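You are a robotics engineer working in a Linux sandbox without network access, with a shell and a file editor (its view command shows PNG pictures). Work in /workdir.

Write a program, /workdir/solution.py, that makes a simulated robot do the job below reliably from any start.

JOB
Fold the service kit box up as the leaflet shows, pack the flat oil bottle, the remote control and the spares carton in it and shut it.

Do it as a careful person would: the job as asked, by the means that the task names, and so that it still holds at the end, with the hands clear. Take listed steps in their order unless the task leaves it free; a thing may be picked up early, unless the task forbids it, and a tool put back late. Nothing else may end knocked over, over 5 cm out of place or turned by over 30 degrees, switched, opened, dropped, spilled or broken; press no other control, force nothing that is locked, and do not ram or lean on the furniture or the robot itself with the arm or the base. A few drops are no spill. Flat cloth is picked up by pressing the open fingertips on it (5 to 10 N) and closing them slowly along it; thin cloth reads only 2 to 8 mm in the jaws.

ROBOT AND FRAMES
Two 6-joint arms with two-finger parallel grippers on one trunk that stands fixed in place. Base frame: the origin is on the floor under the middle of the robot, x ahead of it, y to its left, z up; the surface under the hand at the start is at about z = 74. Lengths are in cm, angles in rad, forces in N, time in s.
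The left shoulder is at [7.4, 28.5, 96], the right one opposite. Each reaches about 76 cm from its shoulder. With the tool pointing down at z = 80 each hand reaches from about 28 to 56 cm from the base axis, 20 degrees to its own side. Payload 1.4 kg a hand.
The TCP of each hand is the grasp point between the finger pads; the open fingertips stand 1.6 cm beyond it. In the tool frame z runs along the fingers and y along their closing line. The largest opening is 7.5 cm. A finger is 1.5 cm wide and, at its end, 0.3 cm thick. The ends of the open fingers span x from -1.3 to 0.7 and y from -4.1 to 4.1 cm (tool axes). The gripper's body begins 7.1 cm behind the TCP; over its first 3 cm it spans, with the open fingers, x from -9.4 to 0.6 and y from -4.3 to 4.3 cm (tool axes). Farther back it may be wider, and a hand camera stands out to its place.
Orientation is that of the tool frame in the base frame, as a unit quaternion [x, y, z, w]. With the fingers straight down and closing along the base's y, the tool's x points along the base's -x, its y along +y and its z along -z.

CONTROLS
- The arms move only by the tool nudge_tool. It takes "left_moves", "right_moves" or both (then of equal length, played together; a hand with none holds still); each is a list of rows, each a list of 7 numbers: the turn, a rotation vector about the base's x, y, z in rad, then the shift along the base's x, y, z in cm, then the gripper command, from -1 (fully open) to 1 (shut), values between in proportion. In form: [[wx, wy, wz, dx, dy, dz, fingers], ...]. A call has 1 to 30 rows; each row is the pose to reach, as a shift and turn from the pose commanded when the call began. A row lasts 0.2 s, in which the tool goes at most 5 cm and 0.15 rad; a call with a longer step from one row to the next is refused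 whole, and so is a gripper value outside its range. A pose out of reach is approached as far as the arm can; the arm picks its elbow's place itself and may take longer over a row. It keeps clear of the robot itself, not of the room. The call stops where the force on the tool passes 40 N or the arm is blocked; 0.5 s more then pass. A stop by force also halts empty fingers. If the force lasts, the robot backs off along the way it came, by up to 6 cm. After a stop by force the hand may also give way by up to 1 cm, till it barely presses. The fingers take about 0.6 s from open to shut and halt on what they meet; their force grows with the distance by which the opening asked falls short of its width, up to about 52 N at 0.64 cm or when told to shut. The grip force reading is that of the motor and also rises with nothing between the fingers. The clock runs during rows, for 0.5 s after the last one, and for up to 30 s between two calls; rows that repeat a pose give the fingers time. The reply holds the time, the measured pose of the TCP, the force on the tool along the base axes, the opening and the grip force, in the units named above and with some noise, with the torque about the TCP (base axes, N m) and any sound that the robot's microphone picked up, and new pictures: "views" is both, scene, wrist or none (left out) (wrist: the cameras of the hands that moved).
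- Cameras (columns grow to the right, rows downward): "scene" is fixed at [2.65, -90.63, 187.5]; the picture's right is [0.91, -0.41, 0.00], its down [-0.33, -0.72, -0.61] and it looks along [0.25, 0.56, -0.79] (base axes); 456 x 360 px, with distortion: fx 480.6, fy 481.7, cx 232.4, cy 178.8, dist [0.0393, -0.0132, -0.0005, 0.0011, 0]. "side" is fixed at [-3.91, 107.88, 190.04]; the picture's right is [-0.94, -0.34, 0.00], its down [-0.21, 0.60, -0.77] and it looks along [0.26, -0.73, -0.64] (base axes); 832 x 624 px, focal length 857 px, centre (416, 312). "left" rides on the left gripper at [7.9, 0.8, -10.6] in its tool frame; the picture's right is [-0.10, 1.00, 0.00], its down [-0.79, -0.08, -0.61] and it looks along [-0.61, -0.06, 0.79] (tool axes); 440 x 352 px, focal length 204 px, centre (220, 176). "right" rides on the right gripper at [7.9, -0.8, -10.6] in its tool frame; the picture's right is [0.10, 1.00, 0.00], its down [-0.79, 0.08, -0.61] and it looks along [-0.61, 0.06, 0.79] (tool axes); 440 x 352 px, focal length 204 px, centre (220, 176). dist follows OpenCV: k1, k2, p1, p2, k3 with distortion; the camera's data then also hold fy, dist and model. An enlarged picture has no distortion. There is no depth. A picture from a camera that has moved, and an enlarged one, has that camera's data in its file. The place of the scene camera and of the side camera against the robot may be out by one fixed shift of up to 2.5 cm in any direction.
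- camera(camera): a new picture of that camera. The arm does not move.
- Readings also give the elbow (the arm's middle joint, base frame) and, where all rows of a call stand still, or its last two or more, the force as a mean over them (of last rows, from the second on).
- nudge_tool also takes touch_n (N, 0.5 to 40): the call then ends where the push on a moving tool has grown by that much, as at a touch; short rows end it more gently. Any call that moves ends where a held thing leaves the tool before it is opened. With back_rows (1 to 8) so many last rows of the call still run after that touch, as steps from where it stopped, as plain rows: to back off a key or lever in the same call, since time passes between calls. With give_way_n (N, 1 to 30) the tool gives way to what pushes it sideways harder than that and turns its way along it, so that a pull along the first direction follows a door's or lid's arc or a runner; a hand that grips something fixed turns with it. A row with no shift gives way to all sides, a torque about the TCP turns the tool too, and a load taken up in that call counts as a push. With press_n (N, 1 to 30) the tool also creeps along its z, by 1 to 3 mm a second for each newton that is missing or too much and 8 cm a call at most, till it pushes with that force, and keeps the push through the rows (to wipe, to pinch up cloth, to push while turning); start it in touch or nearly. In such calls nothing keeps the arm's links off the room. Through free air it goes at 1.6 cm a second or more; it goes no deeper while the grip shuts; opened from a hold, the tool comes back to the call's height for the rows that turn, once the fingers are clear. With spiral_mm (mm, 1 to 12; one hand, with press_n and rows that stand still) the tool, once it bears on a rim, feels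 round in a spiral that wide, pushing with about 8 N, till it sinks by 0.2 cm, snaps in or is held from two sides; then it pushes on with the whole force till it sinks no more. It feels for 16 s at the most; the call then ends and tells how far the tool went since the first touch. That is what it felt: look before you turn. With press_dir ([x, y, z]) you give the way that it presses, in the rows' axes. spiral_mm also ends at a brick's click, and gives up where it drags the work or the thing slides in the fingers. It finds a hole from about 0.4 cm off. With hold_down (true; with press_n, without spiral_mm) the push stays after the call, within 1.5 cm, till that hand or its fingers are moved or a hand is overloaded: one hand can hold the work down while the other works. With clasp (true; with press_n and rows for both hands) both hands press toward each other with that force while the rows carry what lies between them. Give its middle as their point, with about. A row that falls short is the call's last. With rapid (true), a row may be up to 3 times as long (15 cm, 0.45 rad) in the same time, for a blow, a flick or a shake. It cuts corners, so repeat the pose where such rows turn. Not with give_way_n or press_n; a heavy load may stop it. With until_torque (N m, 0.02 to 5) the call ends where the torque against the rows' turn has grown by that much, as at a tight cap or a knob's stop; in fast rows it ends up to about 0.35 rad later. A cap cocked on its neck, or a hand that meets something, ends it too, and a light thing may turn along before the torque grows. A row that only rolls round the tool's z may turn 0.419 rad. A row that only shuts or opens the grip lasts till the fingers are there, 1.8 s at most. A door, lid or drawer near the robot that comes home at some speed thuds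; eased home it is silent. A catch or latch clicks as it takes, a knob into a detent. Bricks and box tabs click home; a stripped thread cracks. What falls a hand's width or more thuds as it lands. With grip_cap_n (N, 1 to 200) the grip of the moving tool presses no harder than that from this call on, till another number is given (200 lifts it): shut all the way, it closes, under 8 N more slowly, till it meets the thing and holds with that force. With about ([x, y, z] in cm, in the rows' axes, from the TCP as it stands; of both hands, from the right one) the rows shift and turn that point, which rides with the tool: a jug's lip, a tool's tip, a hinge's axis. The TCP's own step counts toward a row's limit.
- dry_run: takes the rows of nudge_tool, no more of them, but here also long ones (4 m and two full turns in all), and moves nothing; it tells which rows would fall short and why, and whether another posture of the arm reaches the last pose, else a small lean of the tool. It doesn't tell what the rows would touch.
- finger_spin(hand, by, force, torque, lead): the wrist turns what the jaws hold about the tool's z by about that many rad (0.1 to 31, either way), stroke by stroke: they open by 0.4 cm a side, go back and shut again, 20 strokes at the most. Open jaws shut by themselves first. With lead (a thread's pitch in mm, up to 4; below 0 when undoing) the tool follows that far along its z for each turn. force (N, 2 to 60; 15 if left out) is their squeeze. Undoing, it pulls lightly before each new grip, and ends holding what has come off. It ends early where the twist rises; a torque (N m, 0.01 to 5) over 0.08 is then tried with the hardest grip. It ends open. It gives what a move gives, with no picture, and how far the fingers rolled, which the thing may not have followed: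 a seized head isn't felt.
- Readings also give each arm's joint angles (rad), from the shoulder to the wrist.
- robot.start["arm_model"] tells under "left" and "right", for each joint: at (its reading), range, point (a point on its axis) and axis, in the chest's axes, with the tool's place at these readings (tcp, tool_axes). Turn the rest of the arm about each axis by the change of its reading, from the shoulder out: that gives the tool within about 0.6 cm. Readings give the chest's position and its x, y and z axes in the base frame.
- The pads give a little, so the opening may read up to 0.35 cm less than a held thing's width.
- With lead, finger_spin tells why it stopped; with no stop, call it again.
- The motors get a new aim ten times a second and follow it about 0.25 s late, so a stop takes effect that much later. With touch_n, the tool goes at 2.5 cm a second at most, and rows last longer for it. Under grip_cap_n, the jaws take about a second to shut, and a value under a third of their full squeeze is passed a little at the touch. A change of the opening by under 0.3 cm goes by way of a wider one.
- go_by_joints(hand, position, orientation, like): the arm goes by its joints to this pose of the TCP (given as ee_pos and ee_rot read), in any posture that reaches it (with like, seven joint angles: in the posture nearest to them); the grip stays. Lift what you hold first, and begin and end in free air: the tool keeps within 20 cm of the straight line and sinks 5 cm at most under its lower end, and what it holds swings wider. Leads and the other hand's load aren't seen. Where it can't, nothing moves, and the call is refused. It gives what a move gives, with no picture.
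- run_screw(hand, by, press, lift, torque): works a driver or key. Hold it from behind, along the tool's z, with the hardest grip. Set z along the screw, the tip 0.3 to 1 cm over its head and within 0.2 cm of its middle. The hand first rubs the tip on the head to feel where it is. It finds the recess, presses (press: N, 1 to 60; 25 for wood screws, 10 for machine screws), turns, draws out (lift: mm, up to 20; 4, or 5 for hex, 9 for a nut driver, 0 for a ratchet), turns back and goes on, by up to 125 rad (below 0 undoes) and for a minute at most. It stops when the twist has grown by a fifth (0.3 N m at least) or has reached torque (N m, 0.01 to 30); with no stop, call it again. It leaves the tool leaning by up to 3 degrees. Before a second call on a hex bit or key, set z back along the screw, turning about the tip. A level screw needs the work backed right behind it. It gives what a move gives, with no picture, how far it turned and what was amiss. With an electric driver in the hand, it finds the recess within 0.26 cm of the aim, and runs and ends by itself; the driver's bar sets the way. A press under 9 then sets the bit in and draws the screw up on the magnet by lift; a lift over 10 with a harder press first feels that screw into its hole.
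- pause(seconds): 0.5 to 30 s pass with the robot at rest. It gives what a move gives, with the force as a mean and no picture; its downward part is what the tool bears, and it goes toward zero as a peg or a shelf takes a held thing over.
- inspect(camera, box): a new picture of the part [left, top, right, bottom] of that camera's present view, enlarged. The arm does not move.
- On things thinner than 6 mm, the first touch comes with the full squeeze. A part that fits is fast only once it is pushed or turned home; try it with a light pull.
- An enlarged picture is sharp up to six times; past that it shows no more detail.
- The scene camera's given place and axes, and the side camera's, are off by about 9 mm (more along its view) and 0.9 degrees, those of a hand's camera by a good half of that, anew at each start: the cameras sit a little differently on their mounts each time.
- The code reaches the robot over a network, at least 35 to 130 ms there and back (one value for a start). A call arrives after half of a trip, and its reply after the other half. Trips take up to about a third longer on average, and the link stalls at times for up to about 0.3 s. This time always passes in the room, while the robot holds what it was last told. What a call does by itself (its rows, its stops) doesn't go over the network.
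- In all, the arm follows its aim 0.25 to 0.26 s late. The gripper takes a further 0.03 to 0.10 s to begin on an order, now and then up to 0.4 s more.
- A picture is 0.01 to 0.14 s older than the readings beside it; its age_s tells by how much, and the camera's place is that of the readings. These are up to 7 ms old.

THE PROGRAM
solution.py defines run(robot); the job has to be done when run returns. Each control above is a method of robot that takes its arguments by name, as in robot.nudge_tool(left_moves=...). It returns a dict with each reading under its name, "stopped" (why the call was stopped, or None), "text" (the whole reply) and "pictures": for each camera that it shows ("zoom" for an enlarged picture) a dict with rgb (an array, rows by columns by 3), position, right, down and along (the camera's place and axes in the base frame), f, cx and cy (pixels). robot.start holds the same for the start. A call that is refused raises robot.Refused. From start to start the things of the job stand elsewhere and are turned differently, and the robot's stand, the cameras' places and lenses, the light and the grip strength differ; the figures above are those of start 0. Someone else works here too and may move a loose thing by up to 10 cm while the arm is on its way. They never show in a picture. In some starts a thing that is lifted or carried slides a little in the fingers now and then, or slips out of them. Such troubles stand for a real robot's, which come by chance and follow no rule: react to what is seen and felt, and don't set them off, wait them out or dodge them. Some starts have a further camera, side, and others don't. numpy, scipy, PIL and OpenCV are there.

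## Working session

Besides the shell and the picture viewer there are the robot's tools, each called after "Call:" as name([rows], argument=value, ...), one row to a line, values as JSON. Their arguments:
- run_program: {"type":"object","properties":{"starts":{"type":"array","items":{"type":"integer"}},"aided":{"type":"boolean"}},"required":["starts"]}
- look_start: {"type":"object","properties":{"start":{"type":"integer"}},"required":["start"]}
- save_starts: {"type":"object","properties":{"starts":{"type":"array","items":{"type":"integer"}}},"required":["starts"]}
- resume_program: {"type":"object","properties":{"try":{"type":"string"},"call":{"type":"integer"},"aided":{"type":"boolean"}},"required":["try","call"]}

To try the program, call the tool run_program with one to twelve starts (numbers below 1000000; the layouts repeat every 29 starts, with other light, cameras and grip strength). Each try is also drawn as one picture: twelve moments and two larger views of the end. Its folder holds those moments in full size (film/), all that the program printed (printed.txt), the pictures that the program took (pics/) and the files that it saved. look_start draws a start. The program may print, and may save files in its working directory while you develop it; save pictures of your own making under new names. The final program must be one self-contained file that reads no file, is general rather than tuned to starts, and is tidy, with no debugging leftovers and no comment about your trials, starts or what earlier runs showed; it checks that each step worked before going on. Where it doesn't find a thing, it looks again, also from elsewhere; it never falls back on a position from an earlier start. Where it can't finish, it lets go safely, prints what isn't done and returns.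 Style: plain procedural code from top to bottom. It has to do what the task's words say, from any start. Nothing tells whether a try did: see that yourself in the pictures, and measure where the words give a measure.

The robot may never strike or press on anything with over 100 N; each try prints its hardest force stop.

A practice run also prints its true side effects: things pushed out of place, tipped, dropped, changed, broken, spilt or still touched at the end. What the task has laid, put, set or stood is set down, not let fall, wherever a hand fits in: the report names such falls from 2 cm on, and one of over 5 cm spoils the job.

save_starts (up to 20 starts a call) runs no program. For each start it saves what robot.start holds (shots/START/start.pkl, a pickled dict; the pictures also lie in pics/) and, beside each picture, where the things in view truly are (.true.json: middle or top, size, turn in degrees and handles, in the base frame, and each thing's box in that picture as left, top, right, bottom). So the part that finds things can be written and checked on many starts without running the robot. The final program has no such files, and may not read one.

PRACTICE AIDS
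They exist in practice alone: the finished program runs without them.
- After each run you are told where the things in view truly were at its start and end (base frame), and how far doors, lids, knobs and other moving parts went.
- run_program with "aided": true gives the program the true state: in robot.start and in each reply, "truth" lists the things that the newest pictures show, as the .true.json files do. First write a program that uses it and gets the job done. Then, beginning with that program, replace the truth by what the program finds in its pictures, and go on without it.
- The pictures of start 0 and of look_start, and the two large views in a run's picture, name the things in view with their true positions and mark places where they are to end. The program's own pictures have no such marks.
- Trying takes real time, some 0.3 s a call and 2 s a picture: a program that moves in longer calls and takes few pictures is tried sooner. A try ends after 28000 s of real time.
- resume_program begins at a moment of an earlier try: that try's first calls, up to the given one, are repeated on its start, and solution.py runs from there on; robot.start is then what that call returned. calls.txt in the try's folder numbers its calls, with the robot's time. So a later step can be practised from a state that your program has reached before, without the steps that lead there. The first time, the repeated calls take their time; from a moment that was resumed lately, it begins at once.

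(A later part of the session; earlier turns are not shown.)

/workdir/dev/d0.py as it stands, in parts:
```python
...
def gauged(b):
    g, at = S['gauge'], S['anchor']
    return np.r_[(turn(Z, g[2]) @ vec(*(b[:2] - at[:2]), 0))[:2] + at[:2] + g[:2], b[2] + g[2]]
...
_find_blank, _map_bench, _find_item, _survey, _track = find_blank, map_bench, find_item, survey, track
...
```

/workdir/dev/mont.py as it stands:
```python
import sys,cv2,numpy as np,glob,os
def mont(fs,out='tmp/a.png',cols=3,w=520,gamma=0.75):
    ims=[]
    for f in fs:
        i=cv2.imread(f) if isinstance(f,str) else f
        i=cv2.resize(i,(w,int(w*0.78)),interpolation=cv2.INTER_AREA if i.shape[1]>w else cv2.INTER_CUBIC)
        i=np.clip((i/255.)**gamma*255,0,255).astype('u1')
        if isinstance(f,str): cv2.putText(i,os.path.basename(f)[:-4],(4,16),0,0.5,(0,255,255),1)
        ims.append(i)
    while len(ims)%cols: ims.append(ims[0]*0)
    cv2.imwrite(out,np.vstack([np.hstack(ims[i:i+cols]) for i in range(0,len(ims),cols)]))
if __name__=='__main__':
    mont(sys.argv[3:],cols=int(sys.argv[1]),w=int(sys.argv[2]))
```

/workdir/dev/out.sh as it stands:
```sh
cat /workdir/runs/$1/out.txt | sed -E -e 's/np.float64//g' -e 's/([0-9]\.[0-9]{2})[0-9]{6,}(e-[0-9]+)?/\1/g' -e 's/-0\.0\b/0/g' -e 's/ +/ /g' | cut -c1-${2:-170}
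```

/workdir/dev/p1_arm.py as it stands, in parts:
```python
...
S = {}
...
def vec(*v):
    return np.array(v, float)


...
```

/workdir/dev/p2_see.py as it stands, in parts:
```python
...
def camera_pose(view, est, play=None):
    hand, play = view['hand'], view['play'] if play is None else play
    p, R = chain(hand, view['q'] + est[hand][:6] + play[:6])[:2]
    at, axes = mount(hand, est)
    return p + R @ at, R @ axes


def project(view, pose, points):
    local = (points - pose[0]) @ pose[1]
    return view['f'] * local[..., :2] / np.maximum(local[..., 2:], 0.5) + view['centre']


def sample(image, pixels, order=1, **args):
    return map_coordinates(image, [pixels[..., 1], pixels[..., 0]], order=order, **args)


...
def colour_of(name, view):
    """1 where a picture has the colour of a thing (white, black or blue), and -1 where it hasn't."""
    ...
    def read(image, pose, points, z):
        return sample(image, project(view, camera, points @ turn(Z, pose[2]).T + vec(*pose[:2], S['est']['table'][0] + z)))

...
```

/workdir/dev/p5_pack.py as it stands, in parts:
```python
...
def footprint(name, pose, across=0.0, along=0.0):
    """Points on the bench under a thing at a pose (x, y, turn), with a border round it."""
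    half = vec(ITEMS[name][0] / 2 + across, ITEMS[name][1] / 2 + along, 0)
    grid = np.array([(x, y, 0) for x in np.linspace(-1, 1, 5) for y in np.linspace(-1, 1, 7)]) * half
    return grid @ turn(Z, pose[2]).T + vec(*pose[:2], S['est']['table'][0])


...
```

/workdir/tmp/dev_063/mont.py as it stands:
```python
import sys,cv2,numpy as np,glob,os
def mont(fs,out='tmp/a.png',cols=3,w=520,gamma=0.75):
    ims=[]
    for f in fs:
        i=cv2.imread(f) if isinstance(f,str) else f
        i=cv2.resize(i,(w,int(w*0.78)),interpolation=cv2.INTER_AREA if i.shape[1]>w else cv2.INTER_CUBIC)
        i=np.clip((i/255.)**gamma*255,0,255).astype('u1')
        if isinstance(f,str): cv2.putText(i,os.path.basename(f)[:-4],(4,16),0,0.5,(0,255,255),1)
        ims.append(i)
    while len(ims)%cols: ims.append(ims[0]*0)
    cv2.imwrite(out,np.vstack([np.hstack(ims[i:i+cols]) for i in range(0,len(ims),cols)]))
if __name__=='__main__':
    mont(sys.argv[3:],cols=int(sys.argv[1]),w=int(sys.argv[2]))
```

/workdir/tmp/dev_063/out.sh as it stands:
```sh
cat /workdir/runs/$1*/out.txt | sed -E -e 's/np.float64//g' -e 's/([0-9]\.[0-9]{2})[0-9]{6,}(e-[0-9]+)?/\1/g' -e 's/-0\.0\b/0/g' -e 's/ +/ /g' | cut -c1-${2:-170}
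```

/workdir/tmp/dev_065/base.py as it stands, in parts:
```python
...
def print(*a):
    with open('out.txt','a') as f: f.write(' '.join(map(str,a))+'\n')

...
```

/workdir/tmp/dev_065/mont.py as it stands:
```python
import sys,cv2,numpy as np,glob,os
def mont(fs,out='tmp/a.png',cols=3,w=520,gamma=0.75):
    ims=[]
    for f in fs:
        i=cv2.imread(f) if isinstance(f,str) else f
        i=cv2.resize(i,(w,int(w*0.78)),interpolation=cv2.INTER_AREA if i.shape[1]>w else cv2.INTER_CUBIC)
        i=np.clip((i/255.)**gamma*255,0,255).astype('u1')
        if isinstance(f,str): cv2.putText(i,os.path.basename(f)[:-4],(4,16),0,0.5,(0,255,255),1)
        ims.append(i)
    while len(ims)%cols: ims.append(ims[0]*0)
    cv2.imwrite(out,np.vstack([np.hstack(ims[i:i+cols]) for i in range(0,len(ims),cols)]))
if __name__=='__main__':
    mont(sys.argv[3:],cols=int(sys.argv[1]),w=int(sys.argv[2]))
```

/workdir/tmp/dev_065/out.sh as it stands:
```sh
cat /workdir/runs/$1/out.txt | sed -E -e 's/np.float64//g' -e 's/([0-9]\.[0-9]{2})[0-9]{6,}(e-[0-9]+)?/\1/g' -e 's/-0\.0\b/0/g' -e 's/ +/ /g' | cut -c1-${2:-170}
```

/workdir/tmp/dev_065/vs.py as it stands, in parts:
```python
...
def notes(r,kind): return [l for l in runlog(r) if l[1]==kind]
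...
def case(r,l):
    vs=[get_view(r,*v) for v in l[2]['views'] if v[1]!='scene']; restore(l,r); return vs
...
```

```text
truly, parts that move: service kit box left back ear turns from 90 (shut) to 0 (open) degrees: 0 at the start, -32.8 to 154.2 on the way, 89.5 at the end; service kit box left lid wing turns from 90 (shut) to 0 (open) degrees: 0 at the start, 0 to 156.8 on the way, 92.7 at the end; service kit box left front ear turns from 90 (shut) to 0 (open) degrees: -0 at the start, -32.9 to 149.2 on the way, 89.6 at the end; service kit box inner wall turns from 90 (shut) to 0 (open) degrees: 0 at the start, 0 to 98.9 on the way, 93.1 at the end; service kit box wall top turns from 90 (shut) to 0 (open) degrees: -0 at the start, -0 to 97.6 on the way, 86 at the end; service kit box front wall turns from 90 (shut) to 0 (open) degrees: -0 at the start, -0.2 to 90.6 on the way, 89.4 at the end; service kit box back wall turns from 90 (shut) to 0 (open) degrees: -0 at the start, -0.9 to 90.5 on the way, 87.4 at the end; service kit box lid turns from 90 (shut) to 0 (open) degrees: 0 at the start, -0.6 to 93.1 on the way, 93 at the end
Trying again, because the two hands cannot reach the work together.
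Trying again, because the two hands cannot reach the work together.
Trying again, because the two hands cannot reach the work together.
Trying again, because the two hands cannot reach the work together.
The box is folded, packed and shut.

start 25: the program ran to its end; ended at 1478 s after 575 calls; force stops 0; side effects: none; picture: runs/066_start25/film.png
truly, at the start (base frame, cm): service kit box middle [50.3, -16.5, 74.1], turned 1.0 degrees; flat oil bottle middle [38.0, -40.3, 75.0], turned -55.0 degrees; service kit box inside top [50.3, -16.3, 74.3], turned 1.0 degrees; remote control middle [58.1, -43.2, 74.8], turned -102.0 degrees; spares carton middle [52.1, 20.9, 75.0], turned -111.0 degrees; service kit box left front ear middle [38.0, -27.4, 74.1], turned to -0.0 degrees (shut 90.0, open 0.0); service kit box left lid wing middle [38.4, 4.3, 74.1], turned to 0.0 degrees (shut 90.0, open 0.0); service kit box left side middle [37.8, -16.7, 74.1], turned to 0.0 degrees (shut 90.0, open 0.0); service kit box left back ear middle [37.6, -6.2, 74.1], turned to 0.0 degrees (shut 90.0, open 0.0); service kit box wall top middle [50.6, -29.8, 74.1], turned to -0.0 degrees (shut 90.0, open 0.0); service kit box front wall middle [50.5, -27.1, 74.1], turned to -0.0 degrees (shut 90.0, open 0.0); service kit box inner wall middle [50.6, -32.5, 74.1], turned to -0.0 degrees (shut 90.0, open 0.0); service kit box lid middle [50.0, 4.1, 74.1], turned to 0.0 degrees (shut 90.0, open 0.0); service kit box lid flap middle [49.8, 13.7, 74.1], turned to 0.0 degrees (shut 90.0, open 0.0); service kit box back wall middle [50.2, -5.9, 74.1], turned to -0.0 degrees (shut 90.0, open 0.0); service kit box right front ear middle [63.1, -27.0, 74.1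], turned to -0.0 degrees (shut 90.0, open 0.0)
truly, at the end (base frame, cm): service kit box middle [40.7, -9.6, 74.1], turned 1.0 degrees; flat oil bottle middle [34.7, -10.0, 75.3], turned 2.0 degrees; remote control middle [46.1, -10.2, 75.1], turned 1.0 degrees; spares carton middle [40.8, -6.0, 75.3], turned -179.0 degrees; red lead middle [36.0, 36.7, 74.3]; red plug middle [33.6, 47.3, 74.6], turned 0.0 degrees; red plug middle [38.4, 47.3, 74.6], turned 0.0 degrees; brown lead middle [45.0, 46.2, 74.3]; service kit box wall top middle [40.8, -17.5, 79.0], turned to 79.4 degrees (shut 90.0, open 0.0); service kit box left front ear middle [33.6, -17.6, 76.6], turned to 89.6 degrees (shut 90.0, open 0.0); service kit box front wall middle [40.8, -17.8, 76.6], turned to 89.5 degrees (shut 90.0, open 0.0); service kit box inner wall middle [40.8, -17.1, 76.7], turned to 99.6 degrees (shut 90.0, open 0.0); service kit box lid flap middle [40.8, -16.6, 76.6], turned to 85.8 degrees (shut 90.0, open 0.0); service kit box right front ear middle [48.0, -17.3, 76.6], turned to 89.6 degrees (shut 90.0, open 0.0); brown plug middle [42.6, 56.8, 74.6], turned 0.0 degrees; brown plug middle [47.4, 56.8, 74.6], turned 0.0 degrees
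truly, parts that move: service kit box left front ear turns from 90 (shut) to 0 (open) degrees: -0 at the start, -31 to 151.1 on the way, 89.6 at the end; service kit box left lid wing turns from 90 (shut) to 0 (open) degrees: 0 at the start, 0 to 153.2 on the way, 91.2 at the end; service kit box left side turns from 90 (shut) to 0 (open) degrees: 0 at the start, 0 to 147.4 on the way, 89.5 at the end; service kit box left back ear turns from 90 (shut) to 0 (open) degrees: 0 at the start, -30.9 to 151.5 on the way, 89.6 at the end; service kit box wall top turns from 90 (shut) to 0 (open) degrees: -0 at the start, -0 to 98.2 on the way, 79.4 at the end; service kit box front wall turns from 90 (shut) to 0 (open) degrees: -0 at the start, -0.2 to 90.6 on the way, 89.5 at the end; service kit box inner wall turns from 90 (shut) to 0 (open) degrees: -0 at the start, -0 to 113.1 on the way, 99.6 at the end; service kit box lid turns from 90 (shut) to 0 (open) degrees: 0 at the start, -0.7 to 93.9 on the way, 93.9 at the end
The box is folded, packed and shut.
```

```bash
cd /workdir; for n in 8 20; do echo == $n; grep -E "item|carry|draw|TROUBLE|SEEN" runs/066_start$n/out.txt | tail -24 | cut -c1-150; done; echo == 23; grep -E "TROUBLE|STOP|click|NOTE" runs/066_start23/out.txt | cut -c1-200; sh dev/out.sh 066_start23 170 | awk '/roll/{p=1} /SEEN/{if(p){print; p=0}} p'; grep -c click runs/06[356]_start*/out.txt | tr '\n' ' '
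```

```text
== 8
[501] item oil bottle None true [ 33.06 -35.76  -0.46] NONE
[504] item oil bottle [ 33.1  -36.09   2.66] err [ 0.04 -0.32 -0.02] 
[506] SEEN t=1330 [0.72 0.62] [38.4  -5.94 -0.08] err [-0.04  0.18 -0.  ] 
[506] carry oil bottle right (1, -1, -0.0, 0)
[508] item oil bottle None true [ 33.06 -35.76  -0.46] NONE
[508] TROUBLE the oil bottle is not where it was
[515] SEEN t=1345 [0.72 0.63] [38.44 -6.02 -0.08] err [-0.   0.1 -0. ] 
[515] item oil bottle None true [ 33.06 -35.76  -0.46] NONE
[518] item oil bottle [ 32.83 -35.95   2.71] err [-0.23 -0.19  0.03] 
[520] SEEN t=1369 [0.71 0.63] [38.44 -5.99 -0.08] err [-0.01  0.13 -0.  ] 
[520] carry oil bottle right (1, -1, -0.0, 0)
[522] item oil bottle None true [ 33.06 -35.76  -0.46] NONE
[522] TROUBLE the oil bottle is not where it was
[529] SEEN t=1384 [0.72 0.63] [38.41 -5.86 -0.08] err [-0.04  0.26 -0.  ] 
[529] item oil bottle None true [ 33.06 -35.76  -0.46] NONE
[532] item oil bottle [ 32.91 -36.27   2.68] err [-0.15 -0.51  0.  ] 
[534] SEEN t=1406 [0.71 0.62] [38.42 -5.95 -0.08] err [-0.03  0.17  0.  ] 
[534] carry oil bottle right (1, -1, -0.0, 0)
[536] item oil bottle None true [ 33.06 -35.76  -0.46] NONE
[536] TROUBLE the oil bottle is not where it was
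[543] SEEN t=1421 [0.71 0.62] [38.45 -5.97 -0.08] err [ 0.01  0.16 -0.  ] ear-=90/80 WRONG ear-
[543] item oil bottle None true [ 33.06 -35.76  -0.46] NONE
[546] item oil bottle [ 32.88 -36.05   2.71] err [-0.18 -0.29  0.03] 
[548] SEEN t=1445 [0.71 0.63] [38.46 -5.96 -0.08] err [ 0.01  0.16 -0.  ] ear-=90/80 WRONG ear-
== 20
[497] SEEN t=1266 [0.68 0.59] [ 37.93 -11.85  -0.  ] err [ 0.    0.17 -0.  ] 
[497] item remote control [ 66.45 -28.5    2.82] err [-0.07  0.02 -0.01] 
[499] SEEN t=1271 [0.7  0.61] [ 37.9  -11.88  -0.  ] err [-0.04  0.14 -0.01] 
[499] draw remote control right (0.4, -1.57, 0)
[501] item remote control [ 66.45 -29.55   2.92] err [-0.07 -1.03  0.09] 
[502] item remote control None true [ 66.52 -28.52  -0.31] NONE
[502] TROUBLE the remote control is not where it was
[509] SEEN t=1291 [0.67 0.59] [ 37.91 -11.82  -0.  ] err [-0.03  0.19 -0.01] 
[509] item remote control [ 66.35 -28.45   2.73] err [-0.17  0.07 -0.1 ] 
[511] SEEN t=1296 [0.68 0.61] [ 37.8  -11.86  -0.  ] err [-0.13  0.15 -0.01] 
[511] draw remote control right (0.4, -1.57, 0)
[513] item remote control [ 66.25 -29.55   2.87] err [-0.27 -1.03  0.04] 
[514] item remote control None true [ 66.52 -28.52  -0.31] NONE
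[514] TROUBLE the remote control is not where it was
[521] SEEN t=1316 [0.7 0.6] [ 37.83 -11.92  -0.  ] err [-0.1   0.1  -0.01] 
[521] item remote control [ 66.3  -28.5    2.81] err [-0.22  0.02 -0.02] 
[523] SEEN t=1321 [0.69 0.6 ] [ 37.86 -11.9   -0.  ] err [-0.07  0.12 -0.01] 
[523] draw remote control right (0.4, -1.57, 0)
[525] item remote control [ 66.3  -29.4    2.88] err [-0.22 -0.88  0.05] 
[526] item remote control None true [ 66.52 -28.52  -0.31] NONE
[526] TROUBLE the remote control is not where it was
[533] SEEN t=1342 [0.69 0.6 ] [ 37.88 -11.86  -0.  ] err [-0.05  0.16 -0.  ] 
[533] item remote control [ 66.4  -28.7    2.73] err [-0.12 -0.18 -0.1 ] 
[535] SEEN t=1347 [0.7 0.6] [ 37.88 -11.8   -0.  ] err [-0.05  0.21 -0.  ] 
== 23
[199] TROUBLE the two hands cannot reach the work together
[216] TROUBLE the two hands cannot reach the work together
[232] TROUBLE the two hands cannot reach the work together
[248] TROUBLE the two hands cannot reach the work together
[269] STOP stopped in row 4 (left hand): the force on the tool passed its limit at 40 N (the readings are from after the 
[383] STOP stopped in row 3 (right hand): the held thing left the tool; the commanded pose is now the measured one
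[386] STOP stopped in row 2 (right hand): the held thing left the tool; the commanded pose is now the measured one
[391] STOP stopped in row 4 (right hand): the held thing left the tool; the commanded pose is now the measured one
[392] NOTE ('heard: click, click',)
[370] roll right (1.5, 0, -1) hold (4.0, 0, 7.0, -0.15, -0.2)
[373] L 0,7.0,0.3 miss -0.1,0.1,0.1 tilt -8,-12 w 0.0 43N f 0,0,-22 F 1,-1,24 
[375] R 1.5,-16.7,5.8 miss 0,0,0.0 tilt -0,25 w 1.98 0N f 0,0,0 F -1,1,0 
[376] R 1.5,-13.4,5.8 miss 0,0,0.2 tilt -0,25 w 1.98 0N f 0,0,0 F 1,-1,-0 front=46
[377] R 1.5,-9.5,7.7 miss -0.1,0.1,0.1 tilt -0,22 w 4.26 0N f 0,2,-1 F -2,-1,-2 front=75 top=9 back=2 box [35.3, -9.7, 74.3] -5.0 t1
[378] R 1.5,-6.5,8.0 miss 0.1,0.0,0.0 tilt 0,15 w 5.44 0N f 0,3,-2 F -1,-5,1 front=90 top=16 inner=21 back=0 ear+=90 ear-=90 box [35.3, -9.7, 74.2] -5.0 t0
[379] R 1.5,-5.8,7.9 miss 0.0,-0.1,-0.3 tilt -0,15 w 5.42 0N f 0,4,-5 F -2,-5,3 front=91 top=22 inner=28 box [35.3, -9.7, 74.1] -5.0 t0
[380] R 1.5,-4.5,6.6 miss 0.1,-0.5,-0.4 tilt 0,14 w 5.44 0N f -0,3,-6 F -0,-3,4 top=48 inner=30
[381] R 1.5,-4.2,5.1 miss 0.2,-0.2,-0.5 tilt 0,14 w 5.46 0N f -0,3,-7 F 1,-2,5 front=90 top=78 inner=28 side+=89 side-=89
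[382] R 1.5,-4.4,3.6 miss 0.1,0.1,-0.1 tilt 0,15 w 4.08 1N f -0,3,-6 F -0,-2,5 top=91 inner=26
[383] STOP stopped in row 3 (right hand): the held thing left the tool; the commanded pose is now the measured one
[385] R 1.5,-4.9,2.7 miss 0,0.1,0.2 tilt -0,12 w 3.47 2N f -0,3,-6 F -1,-4,7 top=97 inner=33 side+=90 side-=90
[386] STOP stopped in row 2 (right hand): the held thing left the tool; the commanded pose is now the measured one
[388] R 1.5,-5.7,2.1 miss -0.1,0.2,0.2 tilt -0,6 w 2.69 4N f -0,3,-4 F -1,-4,6 top=98 inner=48 box [35.2, -9.7, 74.1] -5.0 t0
[389] R 1.5,-5.5,2.3 miss 0,0.4,-0.3 tilt 0,-7 w 3.26 4N f -0,2,-3 F -2,-3,1 top=97 inner=49 box [35.2, -9.7, 74.2] -5.0 t0
[390] R 1.5,-6.1,2.0 miss -0.1,-0.1,0.1 tilt -0,-8 w 2.34 22N f -0,2,-3 F -1,-6,6 front=91 top=91 inner=67 ear+=92 ear-=92 box [35.2, -9.7, 74.1] -5.0 t0
[391] STOP stopped in row 4 (right hand): the held thing left the tool; the commanded pose is now the measured one
[392] NOTE ('heard: click, click',)
[393] R 1.5,-6.7,1.9 miss -0.1,-0.2,-0.2 tilt -0,-8 w 1.38 2N f -0,2,-3 F 1,-3,2 front=90 top=81 inner=98 side+=89 ear+=90 side-=89 ear-=90
[394] R 1.5,-7.3,1.9 miss -0.1,0.0,0.0 tilt -1,-7 w 1.02 30N f -0,2,-3 F 1,-4,5 top=82 inner=99 back=1 box [35.2, -9.7, 74.3] -5.0 t1
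[395] R 1.5,-7.3,1.9 miss -0.1,0,-0.1 tilt -1,-7 w 1.09 11N f -0,1,-3 F 0,-3,3 box [35.2, -9.6, 74.2] -5.0 t1
[396] R 1.5,-7.3,1.9 miss 0.1,0,-0.2 tilt -0,-7 w 1.12 14N f -0,1,-10 F 1,-3,11 back=0 box [35.2, -9.6, 74.1] -5.0 t0
[397] R 1.5,-7.3,1.9 miss 0.1,0.0,-0.2 tilt -0,-7 w 1.12 14N f -0,1,-16 F -0,-4,16 
[398] R 1.5,-7.3,1.9 miss 0.1,0.1,-0.2 tilt -0,-7 w 1.1 21N f -0,1,-22 F 1,-4,23 
[399] R 1.5,-7.3,1.9 miss 0.0,0.1,-0.5 tilt -0,-7 w 1.15 14N f -0,1,-22 F 0,-4,21 
[401] R 1.5,-7.0,3.0 miss 0.4,0.3,0 tilt 1,-7 w 2.1 2N f -0,1,0 F 0,-1,-0 inner=97 lid=-1
[402] R 1.5,-7.0,3.0 miss 0.6,0.1,0.0 tilt 1,-8 w 1.17 6N f -0,1,-3 F 0,-2,1 
[403] R 1.5,-7.0,3.0 miss 0.7,0.2,0.1 tilt 1,-8 w 1.09 19N f -0,1,-10 F 1,-1,9 top=83 inner=98
[404] R 1.5,-7.0,3.0 miss 0.7,0.3,0.2 tilt 2,-8 w 1.09 19N f -0,1,-16 F 2,-1,18 
[405] R 1.5,-7.0,3.0 miss 0.9,0.3,0.2 tilt 2,-7 w 1.09 19N f -0,1,-22 F 1,-1,25 
[406] R 1.5,-7.0,3.0 miss 0.8,0.2,0.2 tilt 2,-7 w 1.09 19N f -0,1,-22 F 1,-1,25 
[408] R 1.5,-7.0,3.0 miss 0.3,0.2,-0.1 tilt 1,-8 w 1.57 0N f -0,1,0 F -0,0,-1 front=89 top=85 inner=94
[409] R 1.5,-7.0,3.0 miss 0.4,0.1,0 tilt 1,-8 w 1.12 7N f -0,1,-3 F 1,-1,0 front=90 inner=95 lid=-0
[410] R 1.5,-7.0,3.0 miss 0.5,0.2,0.0 tilt 1,-8 w 1.09 24N f -0,1,-10 F 2,-1,10 inner=96
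[411] R 1.5,-7.0,3.0 miss 0.6,0.2,0.0 tilt 1,-7 w 1.07 24N f -0,1,-16 F 2,-1,18 
[412] R 1.5,-7.0,3.0 miss 0.7,0.3,0.1 tilt 2,-7 w 1.07 24N f -0,1,-22 F 1,-1,24 
[413] R 1.5,-7.0,3.0 miss 0.7,0.3,0.1 tilt 2,-7 w 1.07 24N f -0,1,-22 F 1,-1,24 
[415] R 1.5,-7.0,12.0 miss 0.2,-0.2,-0.1 tilt 0,-8 w 2.98 0N f 0,0,0 F 0,-1,-2 front=89 top=84 inner=95
[421] SEEN t=1035 [0.76 0.77] [35.05 -8.99 -0.08] err [ 0.02 0.1 -0. ] front=89/89 top=84/88 inner=95/99
runs/063_start0/out.txt:1 runs/063_start11/out.txt:1 runs/063_start13/out.txt:0 runs/063_start19/out.txt:1 runs/063_start21/out.txt:0 runs/063_start22/out.txt:1 runs/063_start24/out.txt:0 runs/063_start26/out.txt:1 runs/063_start4/out.txt:1 runs/063_start5/out.txt:0 runs/063_start7/out.txt:1 runs/063_start9/out.txt:1 runs/065_start1/out.txt:1 runs/065_start10/out.txt:1 runs/065_start12/out.txt:0 runs/065_start13/out.txt:1 runs/065_start2/out.txt:0 runs/065_start21/out.txt:1 runs/065_start24/out.txt:1 runs/065_start3/out.txt:1 runs/065_start4/out.txt:1 runs/065_start5/out.txt:1 runs/065_start6/out.txt:1 runs/065_start8/out.txt:1 runs/066_start12/out.txt:1 runs/066_start13/out.txt:1 runs/066_start14/out.txt:1 runs/066_start15/out.txt:1 runs/066_start16/out.txt:1 runs/066_start17/out.txt:1 runs/066_start18/out.txt:1 runs/066_start2/out.txt:1 runs/066_start20/out.txt:1 runs/066_start23/out.txt:1 runs/066_start25/out.txt:1 runs/066_start8/out.txt:1 
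```

```bash
cd /workdir; grep -h "heard" runs/06[356]_start*/out.txt | sed 's/.*NOTE//' | sort | uniq -c; cat > /tmp/a.py <<'E'
exec(open('/workdir/dev/vs.py').read())
ims=[]
for r,n,name in (('066_start8',536,'oil bottle'),('066_start20',526,'remote control'),('066_start15',None,'remote control')):
    for l in notes(r,'find_item'):
        if l[0]==n or n is None and l[2]['name']==name and l[2]['near'] is not None and _find_item(name,case(r,l),l[2]['near']) is None:
            vs=case(r,l); v=vs[0]
            c=colour_of(name,v)
            rgb=v['rgb'][:,:,::-1]
            ims.append(np.vstack([rgb,np.dstack([np.uint8((c+1)*127)]*3)]))
            print(r,l[0],'grey',v['rgb'][290:330,150:290].mean((0,1)),'light of grey',v['light'][290:330,150:290].mean())
            x=S['T'][name]; b=gauged(vec(*x['centre'][:2],np.radians(x['yaw'])))
            P=footprint(name,b,-.5,-1.5)+2*Z; px=project(v,camera_pose(v,S['est']),P)
            for k in('warm','green','light'): print('  ',k,np.percentile(sample(v[k],px),[10,50,90]))
            print('  least .2',_find_item(name,vs,l[2]['near'],0.2),b)
cv2.imwrite('/workdir/tmp/a.png',np.hstack(ims))
E
python3 /tmp/a.py
```

```text
     30  ('heard: click, click',)
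      1  ('heard: thud, thud',)
066_start8 536 grey [46.73 43.36 36.39] light of grey -1.360275
   warm [-0.48 -0.21 -0.18]
   green [-0.02 -0.01  0.38]
   light [-0.69  0.23  0.33]
  least .2 None [ 33.06 -35.76  -0.46]
066_start20 526 grey [29.93 27.79 24.29] light of grey -1.6278561
   warm [-0.11 -0.01  0.07]
   green [-0.02 -0.    0.01]
   light [-1.37 -1.22 -1.15]
  least .2 None [ 66.52 -28.52  -0.31]
066_start15 39 grey [34.26 33.1  31.99] light of grey -1.4539644
   warm [-0.29 -0.28 -0.27]
   green [-0.    0.01  0.01]
   light [-0.48 -0.21 -0.12]
  least .2 None [ 62.4  -25.17  -2.84]
```

View /workdir/tmp/a.png

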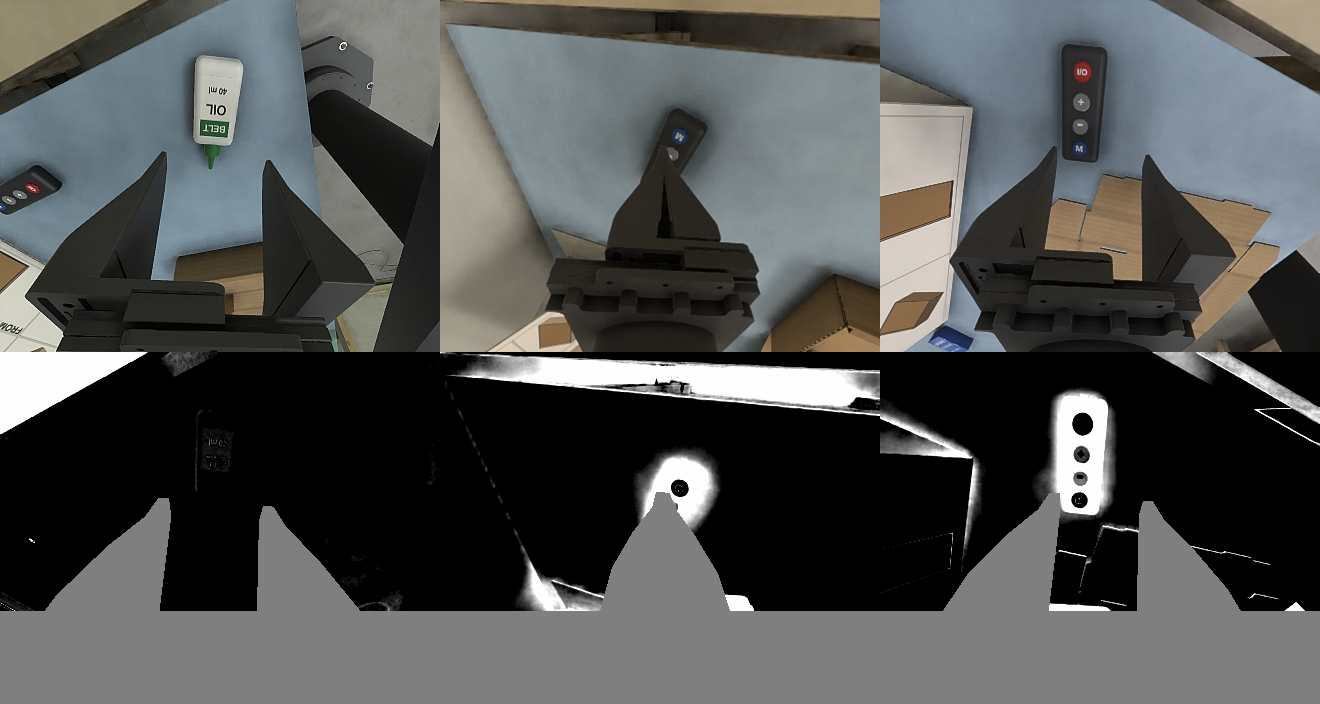

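```bash
cd /workdir; wc -l dev/p*.py dev/d0.py dev/e0.py dev/build.py; cat dev/build.py; cat dev/e0.py; cat dev/ed.py
```

```text
   267 dev/p1_arm.py
    86 dev/p2_box.py
   356 dev/p2_see.py
   437 dev/p3_setup.py
   422 dev/p4_fold.py
   301 dev/p5_pack.py
    71 dev/p6_job.py
    12 dev/prof.py
   144 dev/d0.py
     2 dev/e0.py
    12 dev/build.py
  2110 total
"""build.py exp.py [run_dir call]  -> solution.py"""
import sys,glob,pickle,base64
src=''.join(open(f).read() for f in sorted(glob.glob('/workdir/dev/p[0-9]_*.py')))+open('/workdir/dev/d0.py').read()
res='None'
if len(sys.argv)>2:
    L=pickle.load(open(sys.argv[2]+'/log.pkl','rb')); n=int(sys.argv[3])
    off=L[-1][0]-int(open(sys.argv[2]+'/calls.txt').read().strip().split('\n')[-1].split()[0])
    st=pickle.loads([l for l in L if l[0]==n+off][0][4]); st['n']=n; print('offset',off,[l[1] for l in L if l[0]==n+off])
    res=repr(base64.b64encode(pickle.dumps(st)).decode())
src+='\nRESUME = '+res+'\n'+open(sys.argv[1]).read()
compile(src,'solution.py','exec')
open('/workdir/solution.py','w').write(src)
def main(robot):
    job(robot)
def sub(f,a,b,n=1):
    s=open('/workdir/dev/'+f).read(); assert s.count(a)>=1,(f,a); assert n!=1 or s.count(a)==1,(f,a,s.count(a)); open('/workdir/dev/'+f,'w').write(s.replace(a,b))
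def cut(f,a,b,new=''):
    s=open('/workdir/dev/'+f).read(); i=s.index(a); j=s.index(b,i) if b else len(s); open('/workdir/dev/'+f,'w').write(s[:i]+new+s[j:])
```

```bash
cd /workdir; cat dev/p1_arm.py; cat dev/p2_box.py
```

```text
"""Fold the service kit box, pack it and shut it."""
import itertools
import re

import cv2
import numpy as np
from scipy.ndimage import map_coordinates, median_filter, minimum_filter
from scipy.spatial.distance import cdist
from scipy.spatial.transform import Rotation

HANDS = ('left', 'right')
OTHER = {'left': 'right', 'right': 'left'}
X, Y, Z = np.eye(3)
DEG = np.pi / 180

# Everything the program has learnt so far in this run.
S = {}


class Trouble(Exception):
    """A step that could not be finished."""


class OutOfReach(Trouble):
    """A step for which no posture of the arms was found."""


class GivenUp(Exception):
    """A step that has failed too often."""


# ---------------------------------------------------------------- geometry

def vec(*v):
    return np.array(v, float)


def unit(v):
    return np.asarray(v, float) / np.linalg.norm(v)


def turn(axis, angle=1.0):
    """Rotation matrix of the rotation vector axis * angle."""
    return cv2.Rodrigues(np.asarray(axis, float) * angle)[0]


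def rotvec(R):
    return Rotation.from_matrix(R).as_rotvec()


def cross(a, b):
    """Cross product of two vectors, or of two lists of them."""
    return a[..., [1, 2, 0]] * b[..., [2, 0, 1]] - a[..., [2, 0, 1]] * b[..., [1, 2, 0]]


def tool_axes(along, closing):
    """Tool orientation from the way the fingers point and their closing line."""
    z = unit(along)
    y = unit(closing - z * np.dot(closing, z))
    return np.column_stack([cross(y, z), y, z])


# ---------------------------------------------------------------- the arms

SHOULDER = {'left': vec(6, 30, 96), 'right': vec(6, -30, 96)}
UPPER, FORE, CRANK, WRIST = 26.4, 25.22, 0.2402, 7.4
HAND = vec(4.45, 0, 16.63)
LOW = vec(-2.58, -1.53, 0.04, -1.53, 0.04, -2.05)
HIGH = vec(2.58, 2.05, 3.05, 1.53, 3.10, 2.05)
FRICTION = vec(4, 13, 9, 6, 6, 6) / 1000     # rad by which a joint trails its command
BACKLASH = 0.0022                            # rad by which a link trails its motor
SAG = vec(0, 0.5, 2, 3, 2, 0) / 1000           # rad per N m between motor and link
STIFF = vec(80, 80, 80, 10, 10, 10)          # N m per rad
TIP = 1.6
OPEN = 7.5


def chain(hand, q):
    """TCP, tool axes, and a point and the axis of each joint."""
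    R1 = turn(Z, q[0])
    p2 = SHOULDER[hand] + 2 * R1[:, 0]
    lean = lambda a: R1[:, 0] * np.sin(a) + Z * np.cos(a)
    p3 = p2 + UPPER * lean(q[1])
    p4 = p3 + FORE * lean(q[1] + q[2] - CRANK)
    R4 = R1 @ turn(Y, q[1] + q[2] + q[3])
    p5 = p4 + WRIST * R4[:, 2]
    R = R4 @ turn(X, q[4] - np.pi / 2) @ turn(Z, q[5])
    return (p5 + R @ HAND, R, np.array([SHOULDER[hand], p2, p3, p4, p5, p5]),
            np.array([Z, R1[:, 1], R1[:, 1], R1[:, 1], R4[:, 0], R[:, 2]]))


def solve_arm(hand, p, R):
    """Joint angles for a tool pose, and the room left to the limits (below 0: out of reach)."""
    w = p - R @ HAND - SHOULDER[hand]
    q1 = np.arctan2(w[1], w[0])
    L = turn(Z, -q1) @ R
    pitch = np.arctan2(L[0, 2], L[2, 2]) % (2 * np.pi)
    M = turn(Y, -pitch) @ L
    r, z = np.hypot(w[0], w[1]) - 2 - WRIST * np.sin(pitch), w[2] - WRIST * np.cos(pitch)
    c = (r * r + z * z - UPPER ** 2 - FORE ** 2) / (2 * UPPER * FORE)
    bend = np.arccos(np.clip(c, -1, 1))
    q2 = np.arctan2(r, z) - np.arctan2(FORE * np.sin(bend), UPPER + FORE * np.cos(bend))
    q = vec(q1, q2, bend + CRANK, pitch - q2 - bend - CRANK,
            np.arctan2(-M[1, 2], M[2, 2]) + np.pi / 2, np.arctan2(-M[0, 1], M[0, 0]))
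    return q, min((q - LOW).min(), (HIGH - q).min(), 2 * (0.98 - c))


def read_joints(hand, reply):
    """The six joint readings, both arms in the right arm's senses of turn."""
    q = np.array(reply[hand + '_joint angles'], float)[[0, 1, 3, 4, 5, 6]]
    return q if hand == 'right' else q * vec(-1, 1, 1, 1, -1, -1) + vec(0, 0, 0, 0, np.pi, 0)


def torques(hand, q, goal):
    """Joint torques (N m) of a goal's force, which acts e cm from between the fingertips along their line."""
    p, R, at, axes = chain(hand, q)
    return (cross(p + R @ vec(0, goal['e'], TIP) - at, goal['f']) * axes).sum(1) / 100


def weight_torques(hand, q):
    p, R, at, axes = chain(hand, q)
    links = [(1, (at[1] + at[2]) / 2, 14.4), (2, (at[2] + at[3]) / 2, 9.6), (3, (at[3] + at[4]) / 2, 4.6),
             (4, at[4], 3.9), (5, at[4] + 6.5 * R[:, 2], 6.9)]
    return sum((cross(c - at, -n * Z) * axes).sum(1) * (np.arange(6) <= j) for j, c, n in links) / 100


def link_shift(hand, q, sense, goal):
    """How far the links stand from their motors' readings, apart from the fixed offsets."""
    return SAG * (weight_torques(hand, q) - torques(hand, q, goal)) - BACKLASH * sense


def link_angles(hand):
    """Present joint readings with sag and backlash, but without the fixed offsets."""
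    q = read_joints(hand, S['reply'])
    return q + link_shift(hand, q, S['sense'][hand], S['goal'][hand])


def hand_pose(hand):
    """Best knowledge of where the point between the fingertips is, and of the tool's axes."""
    p, R = chain(hand, link_angles(hand) + S['est'][hand][:6])[:2]
    return p + TIP * R[:, 2], R


def call(name, **args):
    try:
        reply = getattr(S['robot'], name)(**args)
    except S['robot'].Refused as why:
        for hand in HANDS:
            resume_from_readings(hand)
        raise Trouble('the robot refused a move (%s)' % why)
    if 'left_joint angles' in reply:
        S['reply'] = reply
    return reply


def start_arms(robot):
    S.update(robot=robot, reply=robot.start, cmd={}, goal={}, sense={}, trim={}, want={}, astray={})
    for hand in HANDS:
        S['sense'][hand] = np.zeros(6)
        S['goal'][hand] = {'f': np.zeros(3), 'w': OPEN, 'e': 0.0}
        resume_from_readings(hand)


def resume_from_readings(hand):
    reply = S['reply']
    S['cmd'][hand] = vec(*reply[hand + '_ee_pos']), Rotation.from_quat(reply[hand + '_ee_rot']).as_matrix()
    S['want'][hand] = read_joints(hand, reply)
    S['trim'][hand], S['astray'][hand] = np.zeros(6), True
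    S['goal'][hand] = {**S['goal'][hand], 'f': np.zeros(3)}
    S['goal'][hand]['p'], S['goal'][hand]['R'] = hand_pose(hand)


def motor_angles(hand, goal, sense):
    """Joint readings at which the fingertips are truly at the goal."""
    q, room = solve_arm(hand, goal['p'] - TIP * goal['R'][:, 2], goal['R'])
    q = q - S['est'][hand][:6]
    return q - link_shift(hand, q, sense, goal), room


def blend(a, b, share):
    out = {k: a[k] + share * (b[k] - a[k]) for k in 'pfwe'}
    out['R'] = turn(rotvec(b['R'] @ a['R'].T), share) @ a['R']
    return out


def move(step=2.0, still=1, views=None, **args):
    """Lead one or both hands through goals: dicts of the fingertips' place p, the tool's axes R,
    the opening w and the force f to push with. What a goal leaves out stays as it was."""
    ways = {h: args.pop(h) for h in HANDS if h in args}
    ways = {h: w if isinstance(w, list) else [w] for h, w in ways.items()}
    goals = {h: [S['goal'][h]] for h in ways}
    for i in range(max(map(len, ways.values()))):
        legs = {h: (goals[h][-1], {**goals[h][-1], **(w[i] if i < len(w) else {})}) for h, w in ways.items()}
        n = max(max(np.linalg.norm(b['p'] - a['p']) / step, np.linalg.norm(rotvec(b['R'] @ a['R'].T)) / 0.11,
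                    np.linalg.norm(b['f'] - a['f']) / 4, abs(b['w'] - a['w']) / 2.5) for a, b in legs.values())
        n = max(1, int(np.ceil(n - 1e-6)))
        for h, (a, b) in legs.items():
            goals[h] += [blend(a, b, (k + 1) / n) for k in range(n)]
    rows = {h: [] for h in ways}
    for h in ways:
        sense, before = S['sense'][h], motor_angles(h, goals[h][0], 0)[0]
        for goal in goals[h][1:] + goals[h][-1:] * still:
            q, room = motor_angles(h, goal, 0)
            if room < -0.02:
                raise OutOfReach('the %s hand cannot reach %s' % (h, np.round(goal['p'], 1)))
            sense, before = np.clip(sense + (q - before) / 0.003, -1, 1), q
            q = q + BACKLASH * sense
            aim = q + FRICTION * sense + torques(h, q, goal) / STIFF + S['trim'][h]
            rows[h].append((goal, sense, q, chain(h, np.clip(aim, LOW + vec(0, 0, 0.3, 0, 0, 0), HIGH))[:2]))
    return play(rows, views, args)


def play(rows, views, args, again=2):
    """Send the rows in calls of 30, with rows put in where a step would be too long.
    A stop lets both hands go slack: a hand that held the card down does so again, and work on the card goes on."""
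    last = {h: S['cmd'][h] for h in rows}
    fine = {h: [] for h in rows}
    for row in zip(*rows.values()):
        row = dict(zip(rows, row))
        steps = {h: (r[3][0] - last[h][0], rotvec(r[3][1] @ last[h][1].T)) for h, r in row.items()}
        n = 1 + int(max(max(np.linalg.norm(d) / 4.9, np.linalg.norm(w) / 0.147) for d, w in steps.values()))
        for h, (d, w) in steps.items():
            fine[h] += [row[h][:3] + ((last[h][0] + d * k / n, turn(w, k / n) @ last[h][1]),) for k in range(1, n + 1)]
            last[h] = row[h][3]
    total = len(next(iter(fine.values())))
    for first in range(0, total, 30):
        more = {'views': views} if views and first + 30 >= total else {}
        for h in fine:
            p0, R0 = S['cmd'][h]
            part = fine[h][first:first + 30]
            more[h + '_moves'] = [[*rotvec(R @ R0.T).tolist(), *(p - p0).tolist(),
                                   float(np.clip(1 - 2 * goal['w'] / OPEN, -1, 1))] for goal, _, _, (p, R) in part]
            S['goal'][h], S['sense'][h], S['want'][h], S['cmd'][h] = part[-1]
        reply = call('nudge_tool', **args, **more)
        if reply['stopped']:
            goals = dict(S['goal'])
            for h in HANDS:
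                resume_from_readings(h)
            for h in HANDS:
                if h not in fine and goals[h]['f'].any() and again:
                    move(**{h: goals[h]})
            row = re.search(r'row (\d+)', reply['stopped'])
            row = first + int(row.group(1)) - 1 if row else first
            let_slip = 'held thing' in reply['stopped'] and not S.get('carrying')
            if again > 0 and (let_slip or any(way[row][0]['f'].any() for way in fine.values())):
                return play({h: way[row:] + way[-1:] for h, way in fine.items()}, views, args, again - (0.5 if let_slip else 2))
            break
    return reply


def miss(hand):
    """From the goal to where the fingertips are."""
    return hand_pose(hand)[0] - S['goal'][hand]['p']


def settle(*hands, within=0.12, views=None):
    """In free air: correct the command until the fingertips are at their goal."""
    for _ in range(3):
        off = [h for h in hands if np.linalg.norm(miss(h)) > within]
        if not off:
            break
        for h in off:
            short = S['want'][h] - read_joints(h, S['reply'])
            sense = np.where(np.abs(short) > 0.002, np.sign(short), S['sense'][h])
            S['trim'][h] = np.clip(S['trim'][h] + 0.7 * short * (sense * S['sense'][h] > 0.5), -0.03, 0.03)
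            S['sense'][h] = sense
        move(**{h: {} for h in off})


# ---------------------------------------------------------------- the box

CARD = 0.3
# name: parent, a point of the crease, its axis, outline (cm, on the flat blank; y towards the lid)
PANELS = {
    'base': (None, None, None, [(-10.15, -8.15), (10.15, -8.15), (10.15, 8.15), (-10.15, 8.15)]),
    'front': ('base', (0, -8.15), -X, [(-10.35, -8.15), (-10.35, -12.97), (10.35, -12.97), (10.35, -8.15)]),
    'top': ('front', (0, -12.97), -X, [(-9.9, -12.97), (-9.9, -13.66), (9.9, -13.66), (9.9, -12.97)]),
    'inner': ('top', (0, -13.66), -X, [(-9.9, -13.66), (-9.7, -18.3), (-7.4, -18.3), (-7.25, -18.6), (-4.1, -18.6),
                                       (-3.95, -18.3), (3.95, -18.3), (4.1, -18.6), (7.25, -18.6), (7.4, -18.3),
                                       (9.7, -18.3), (9.9, -13.66)]),
    'back': ('base', (0, 8.15), X, [(10.2, 8.15), (10.2, 12.95), (-10.2, 12.95), (-10.2, 8.15)]),
    'lid': ('back', (0, 12.95), X, [(9.75, 12.95), (9.75, 28.27), (-9.75, 28.27), (-9.75, 12.95)]),
    'flap': ('lid', (0, 28.27), X, [(9.2, 28.27), (8.05, 32.19), (-8.05, 32.19), (-9.2, 28.27)]),
}
for side, sign in (('+', 1), ('-', -1)):
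    for name, parent, point, axis, outline in (
            ('side', 'base', (10.15, 0), -sign * Y, [(10.15, -7.85), (14.97, -7.85), (14.97, 7.85), (10.15, 7.85)]),
            ('ear', 'side' + side, (0, -7.82), -X,
             [(10.55, -7.82), (10.55, -13.8), (13.85, -13.8), (14.85, -12.1), (14.85, -7.82)]),
            ('rear', 'side' + side, (0, 7.82), X,
             [(14.85, 7.82), (14.85, 11.6), (13.85, 13.35), (10.55, 13.35), (10.55, 7.82)]),
            ('wing', 'lid', (9.7, 0), -sign * Y,
             [(9.7, 13.5), (10.8, 13.7), (12, 14.8), (13, 16.4), (13.75, 18), (13.75, 26), (9.7, 27.6)])):
        PANELS[name + side] = (parent, (sign * point[0], point[1]), axis, [(sign * x, y) for x, y in outline[::sign]])
CREASES = list(PANELS)[1:]


OUTLINES = [np.c_[panel[3], np.zeros(len(panel[3]))] for panel in PANELS.values()]


def outline_points():
    """Points all round each panel: the panel's number, the point, and the outward direction there."""
    found = []
    for k, outline in enumerate(OUTLINES):
        for a, b in zip(outline, np.roll(outline, -1, 0)):
            length = np.linalg.norm(b - a)
            found += [(k, *(a + share * (b - a)), *cross(b - a, Z) / length)
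                      for share in np.linspace(0.12, 0.88, int(length * 1.6)) if length > 1.5]
    found = np.array(found)
    return found[:, 0].astype(int), found[:, 1:4], found[:, 4:]


EDGE_PANEL, EDGE_POINT, EDGE_OUT = outline_points()


def box_frame(est=None):
    """Middle of the base's underside, and the box's axes."""
    box = (est or S['est'])['box']
    return vec(box[0], box[1], (est or S['est'])['table'][0]), turn(Z, box[2])


def on_box(x, y, z=0.0):
    origin, axes = box_frame()
    return origin + axes @ vec(x, y, z)


def box_dir(x, y, z=0.0):
    return box_frame()[1] @ vec(x, y, z)


def angle(name):
    return S['est'][name][0] / DEG


def with_angles(angles):
    """The estimates with some creases at other angles (degrees)."""
    return {**S['est'], **{name: vec(a * DEG) for name, a in angles.items()}}


def expect(angles):
    S['est'] = with_angles(angles)


def panel_frames(est):
    """For each panel the rotation and shift from the flat blank to the base frame."""
    origin, axes = box_frame(est)
    frames = {'base': (axes, origin + Z * CARD / 2)}
    for name in CREASES:
        parent, point, axis, _ = PANELS[name]
        R, t = frames[parent]
        fold = turn(axis, est[name][0])
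        frames[name] = R @ fold, t + R @ (vec(*point, 0) - fold @ vec(*point, 0))
    return frames
```

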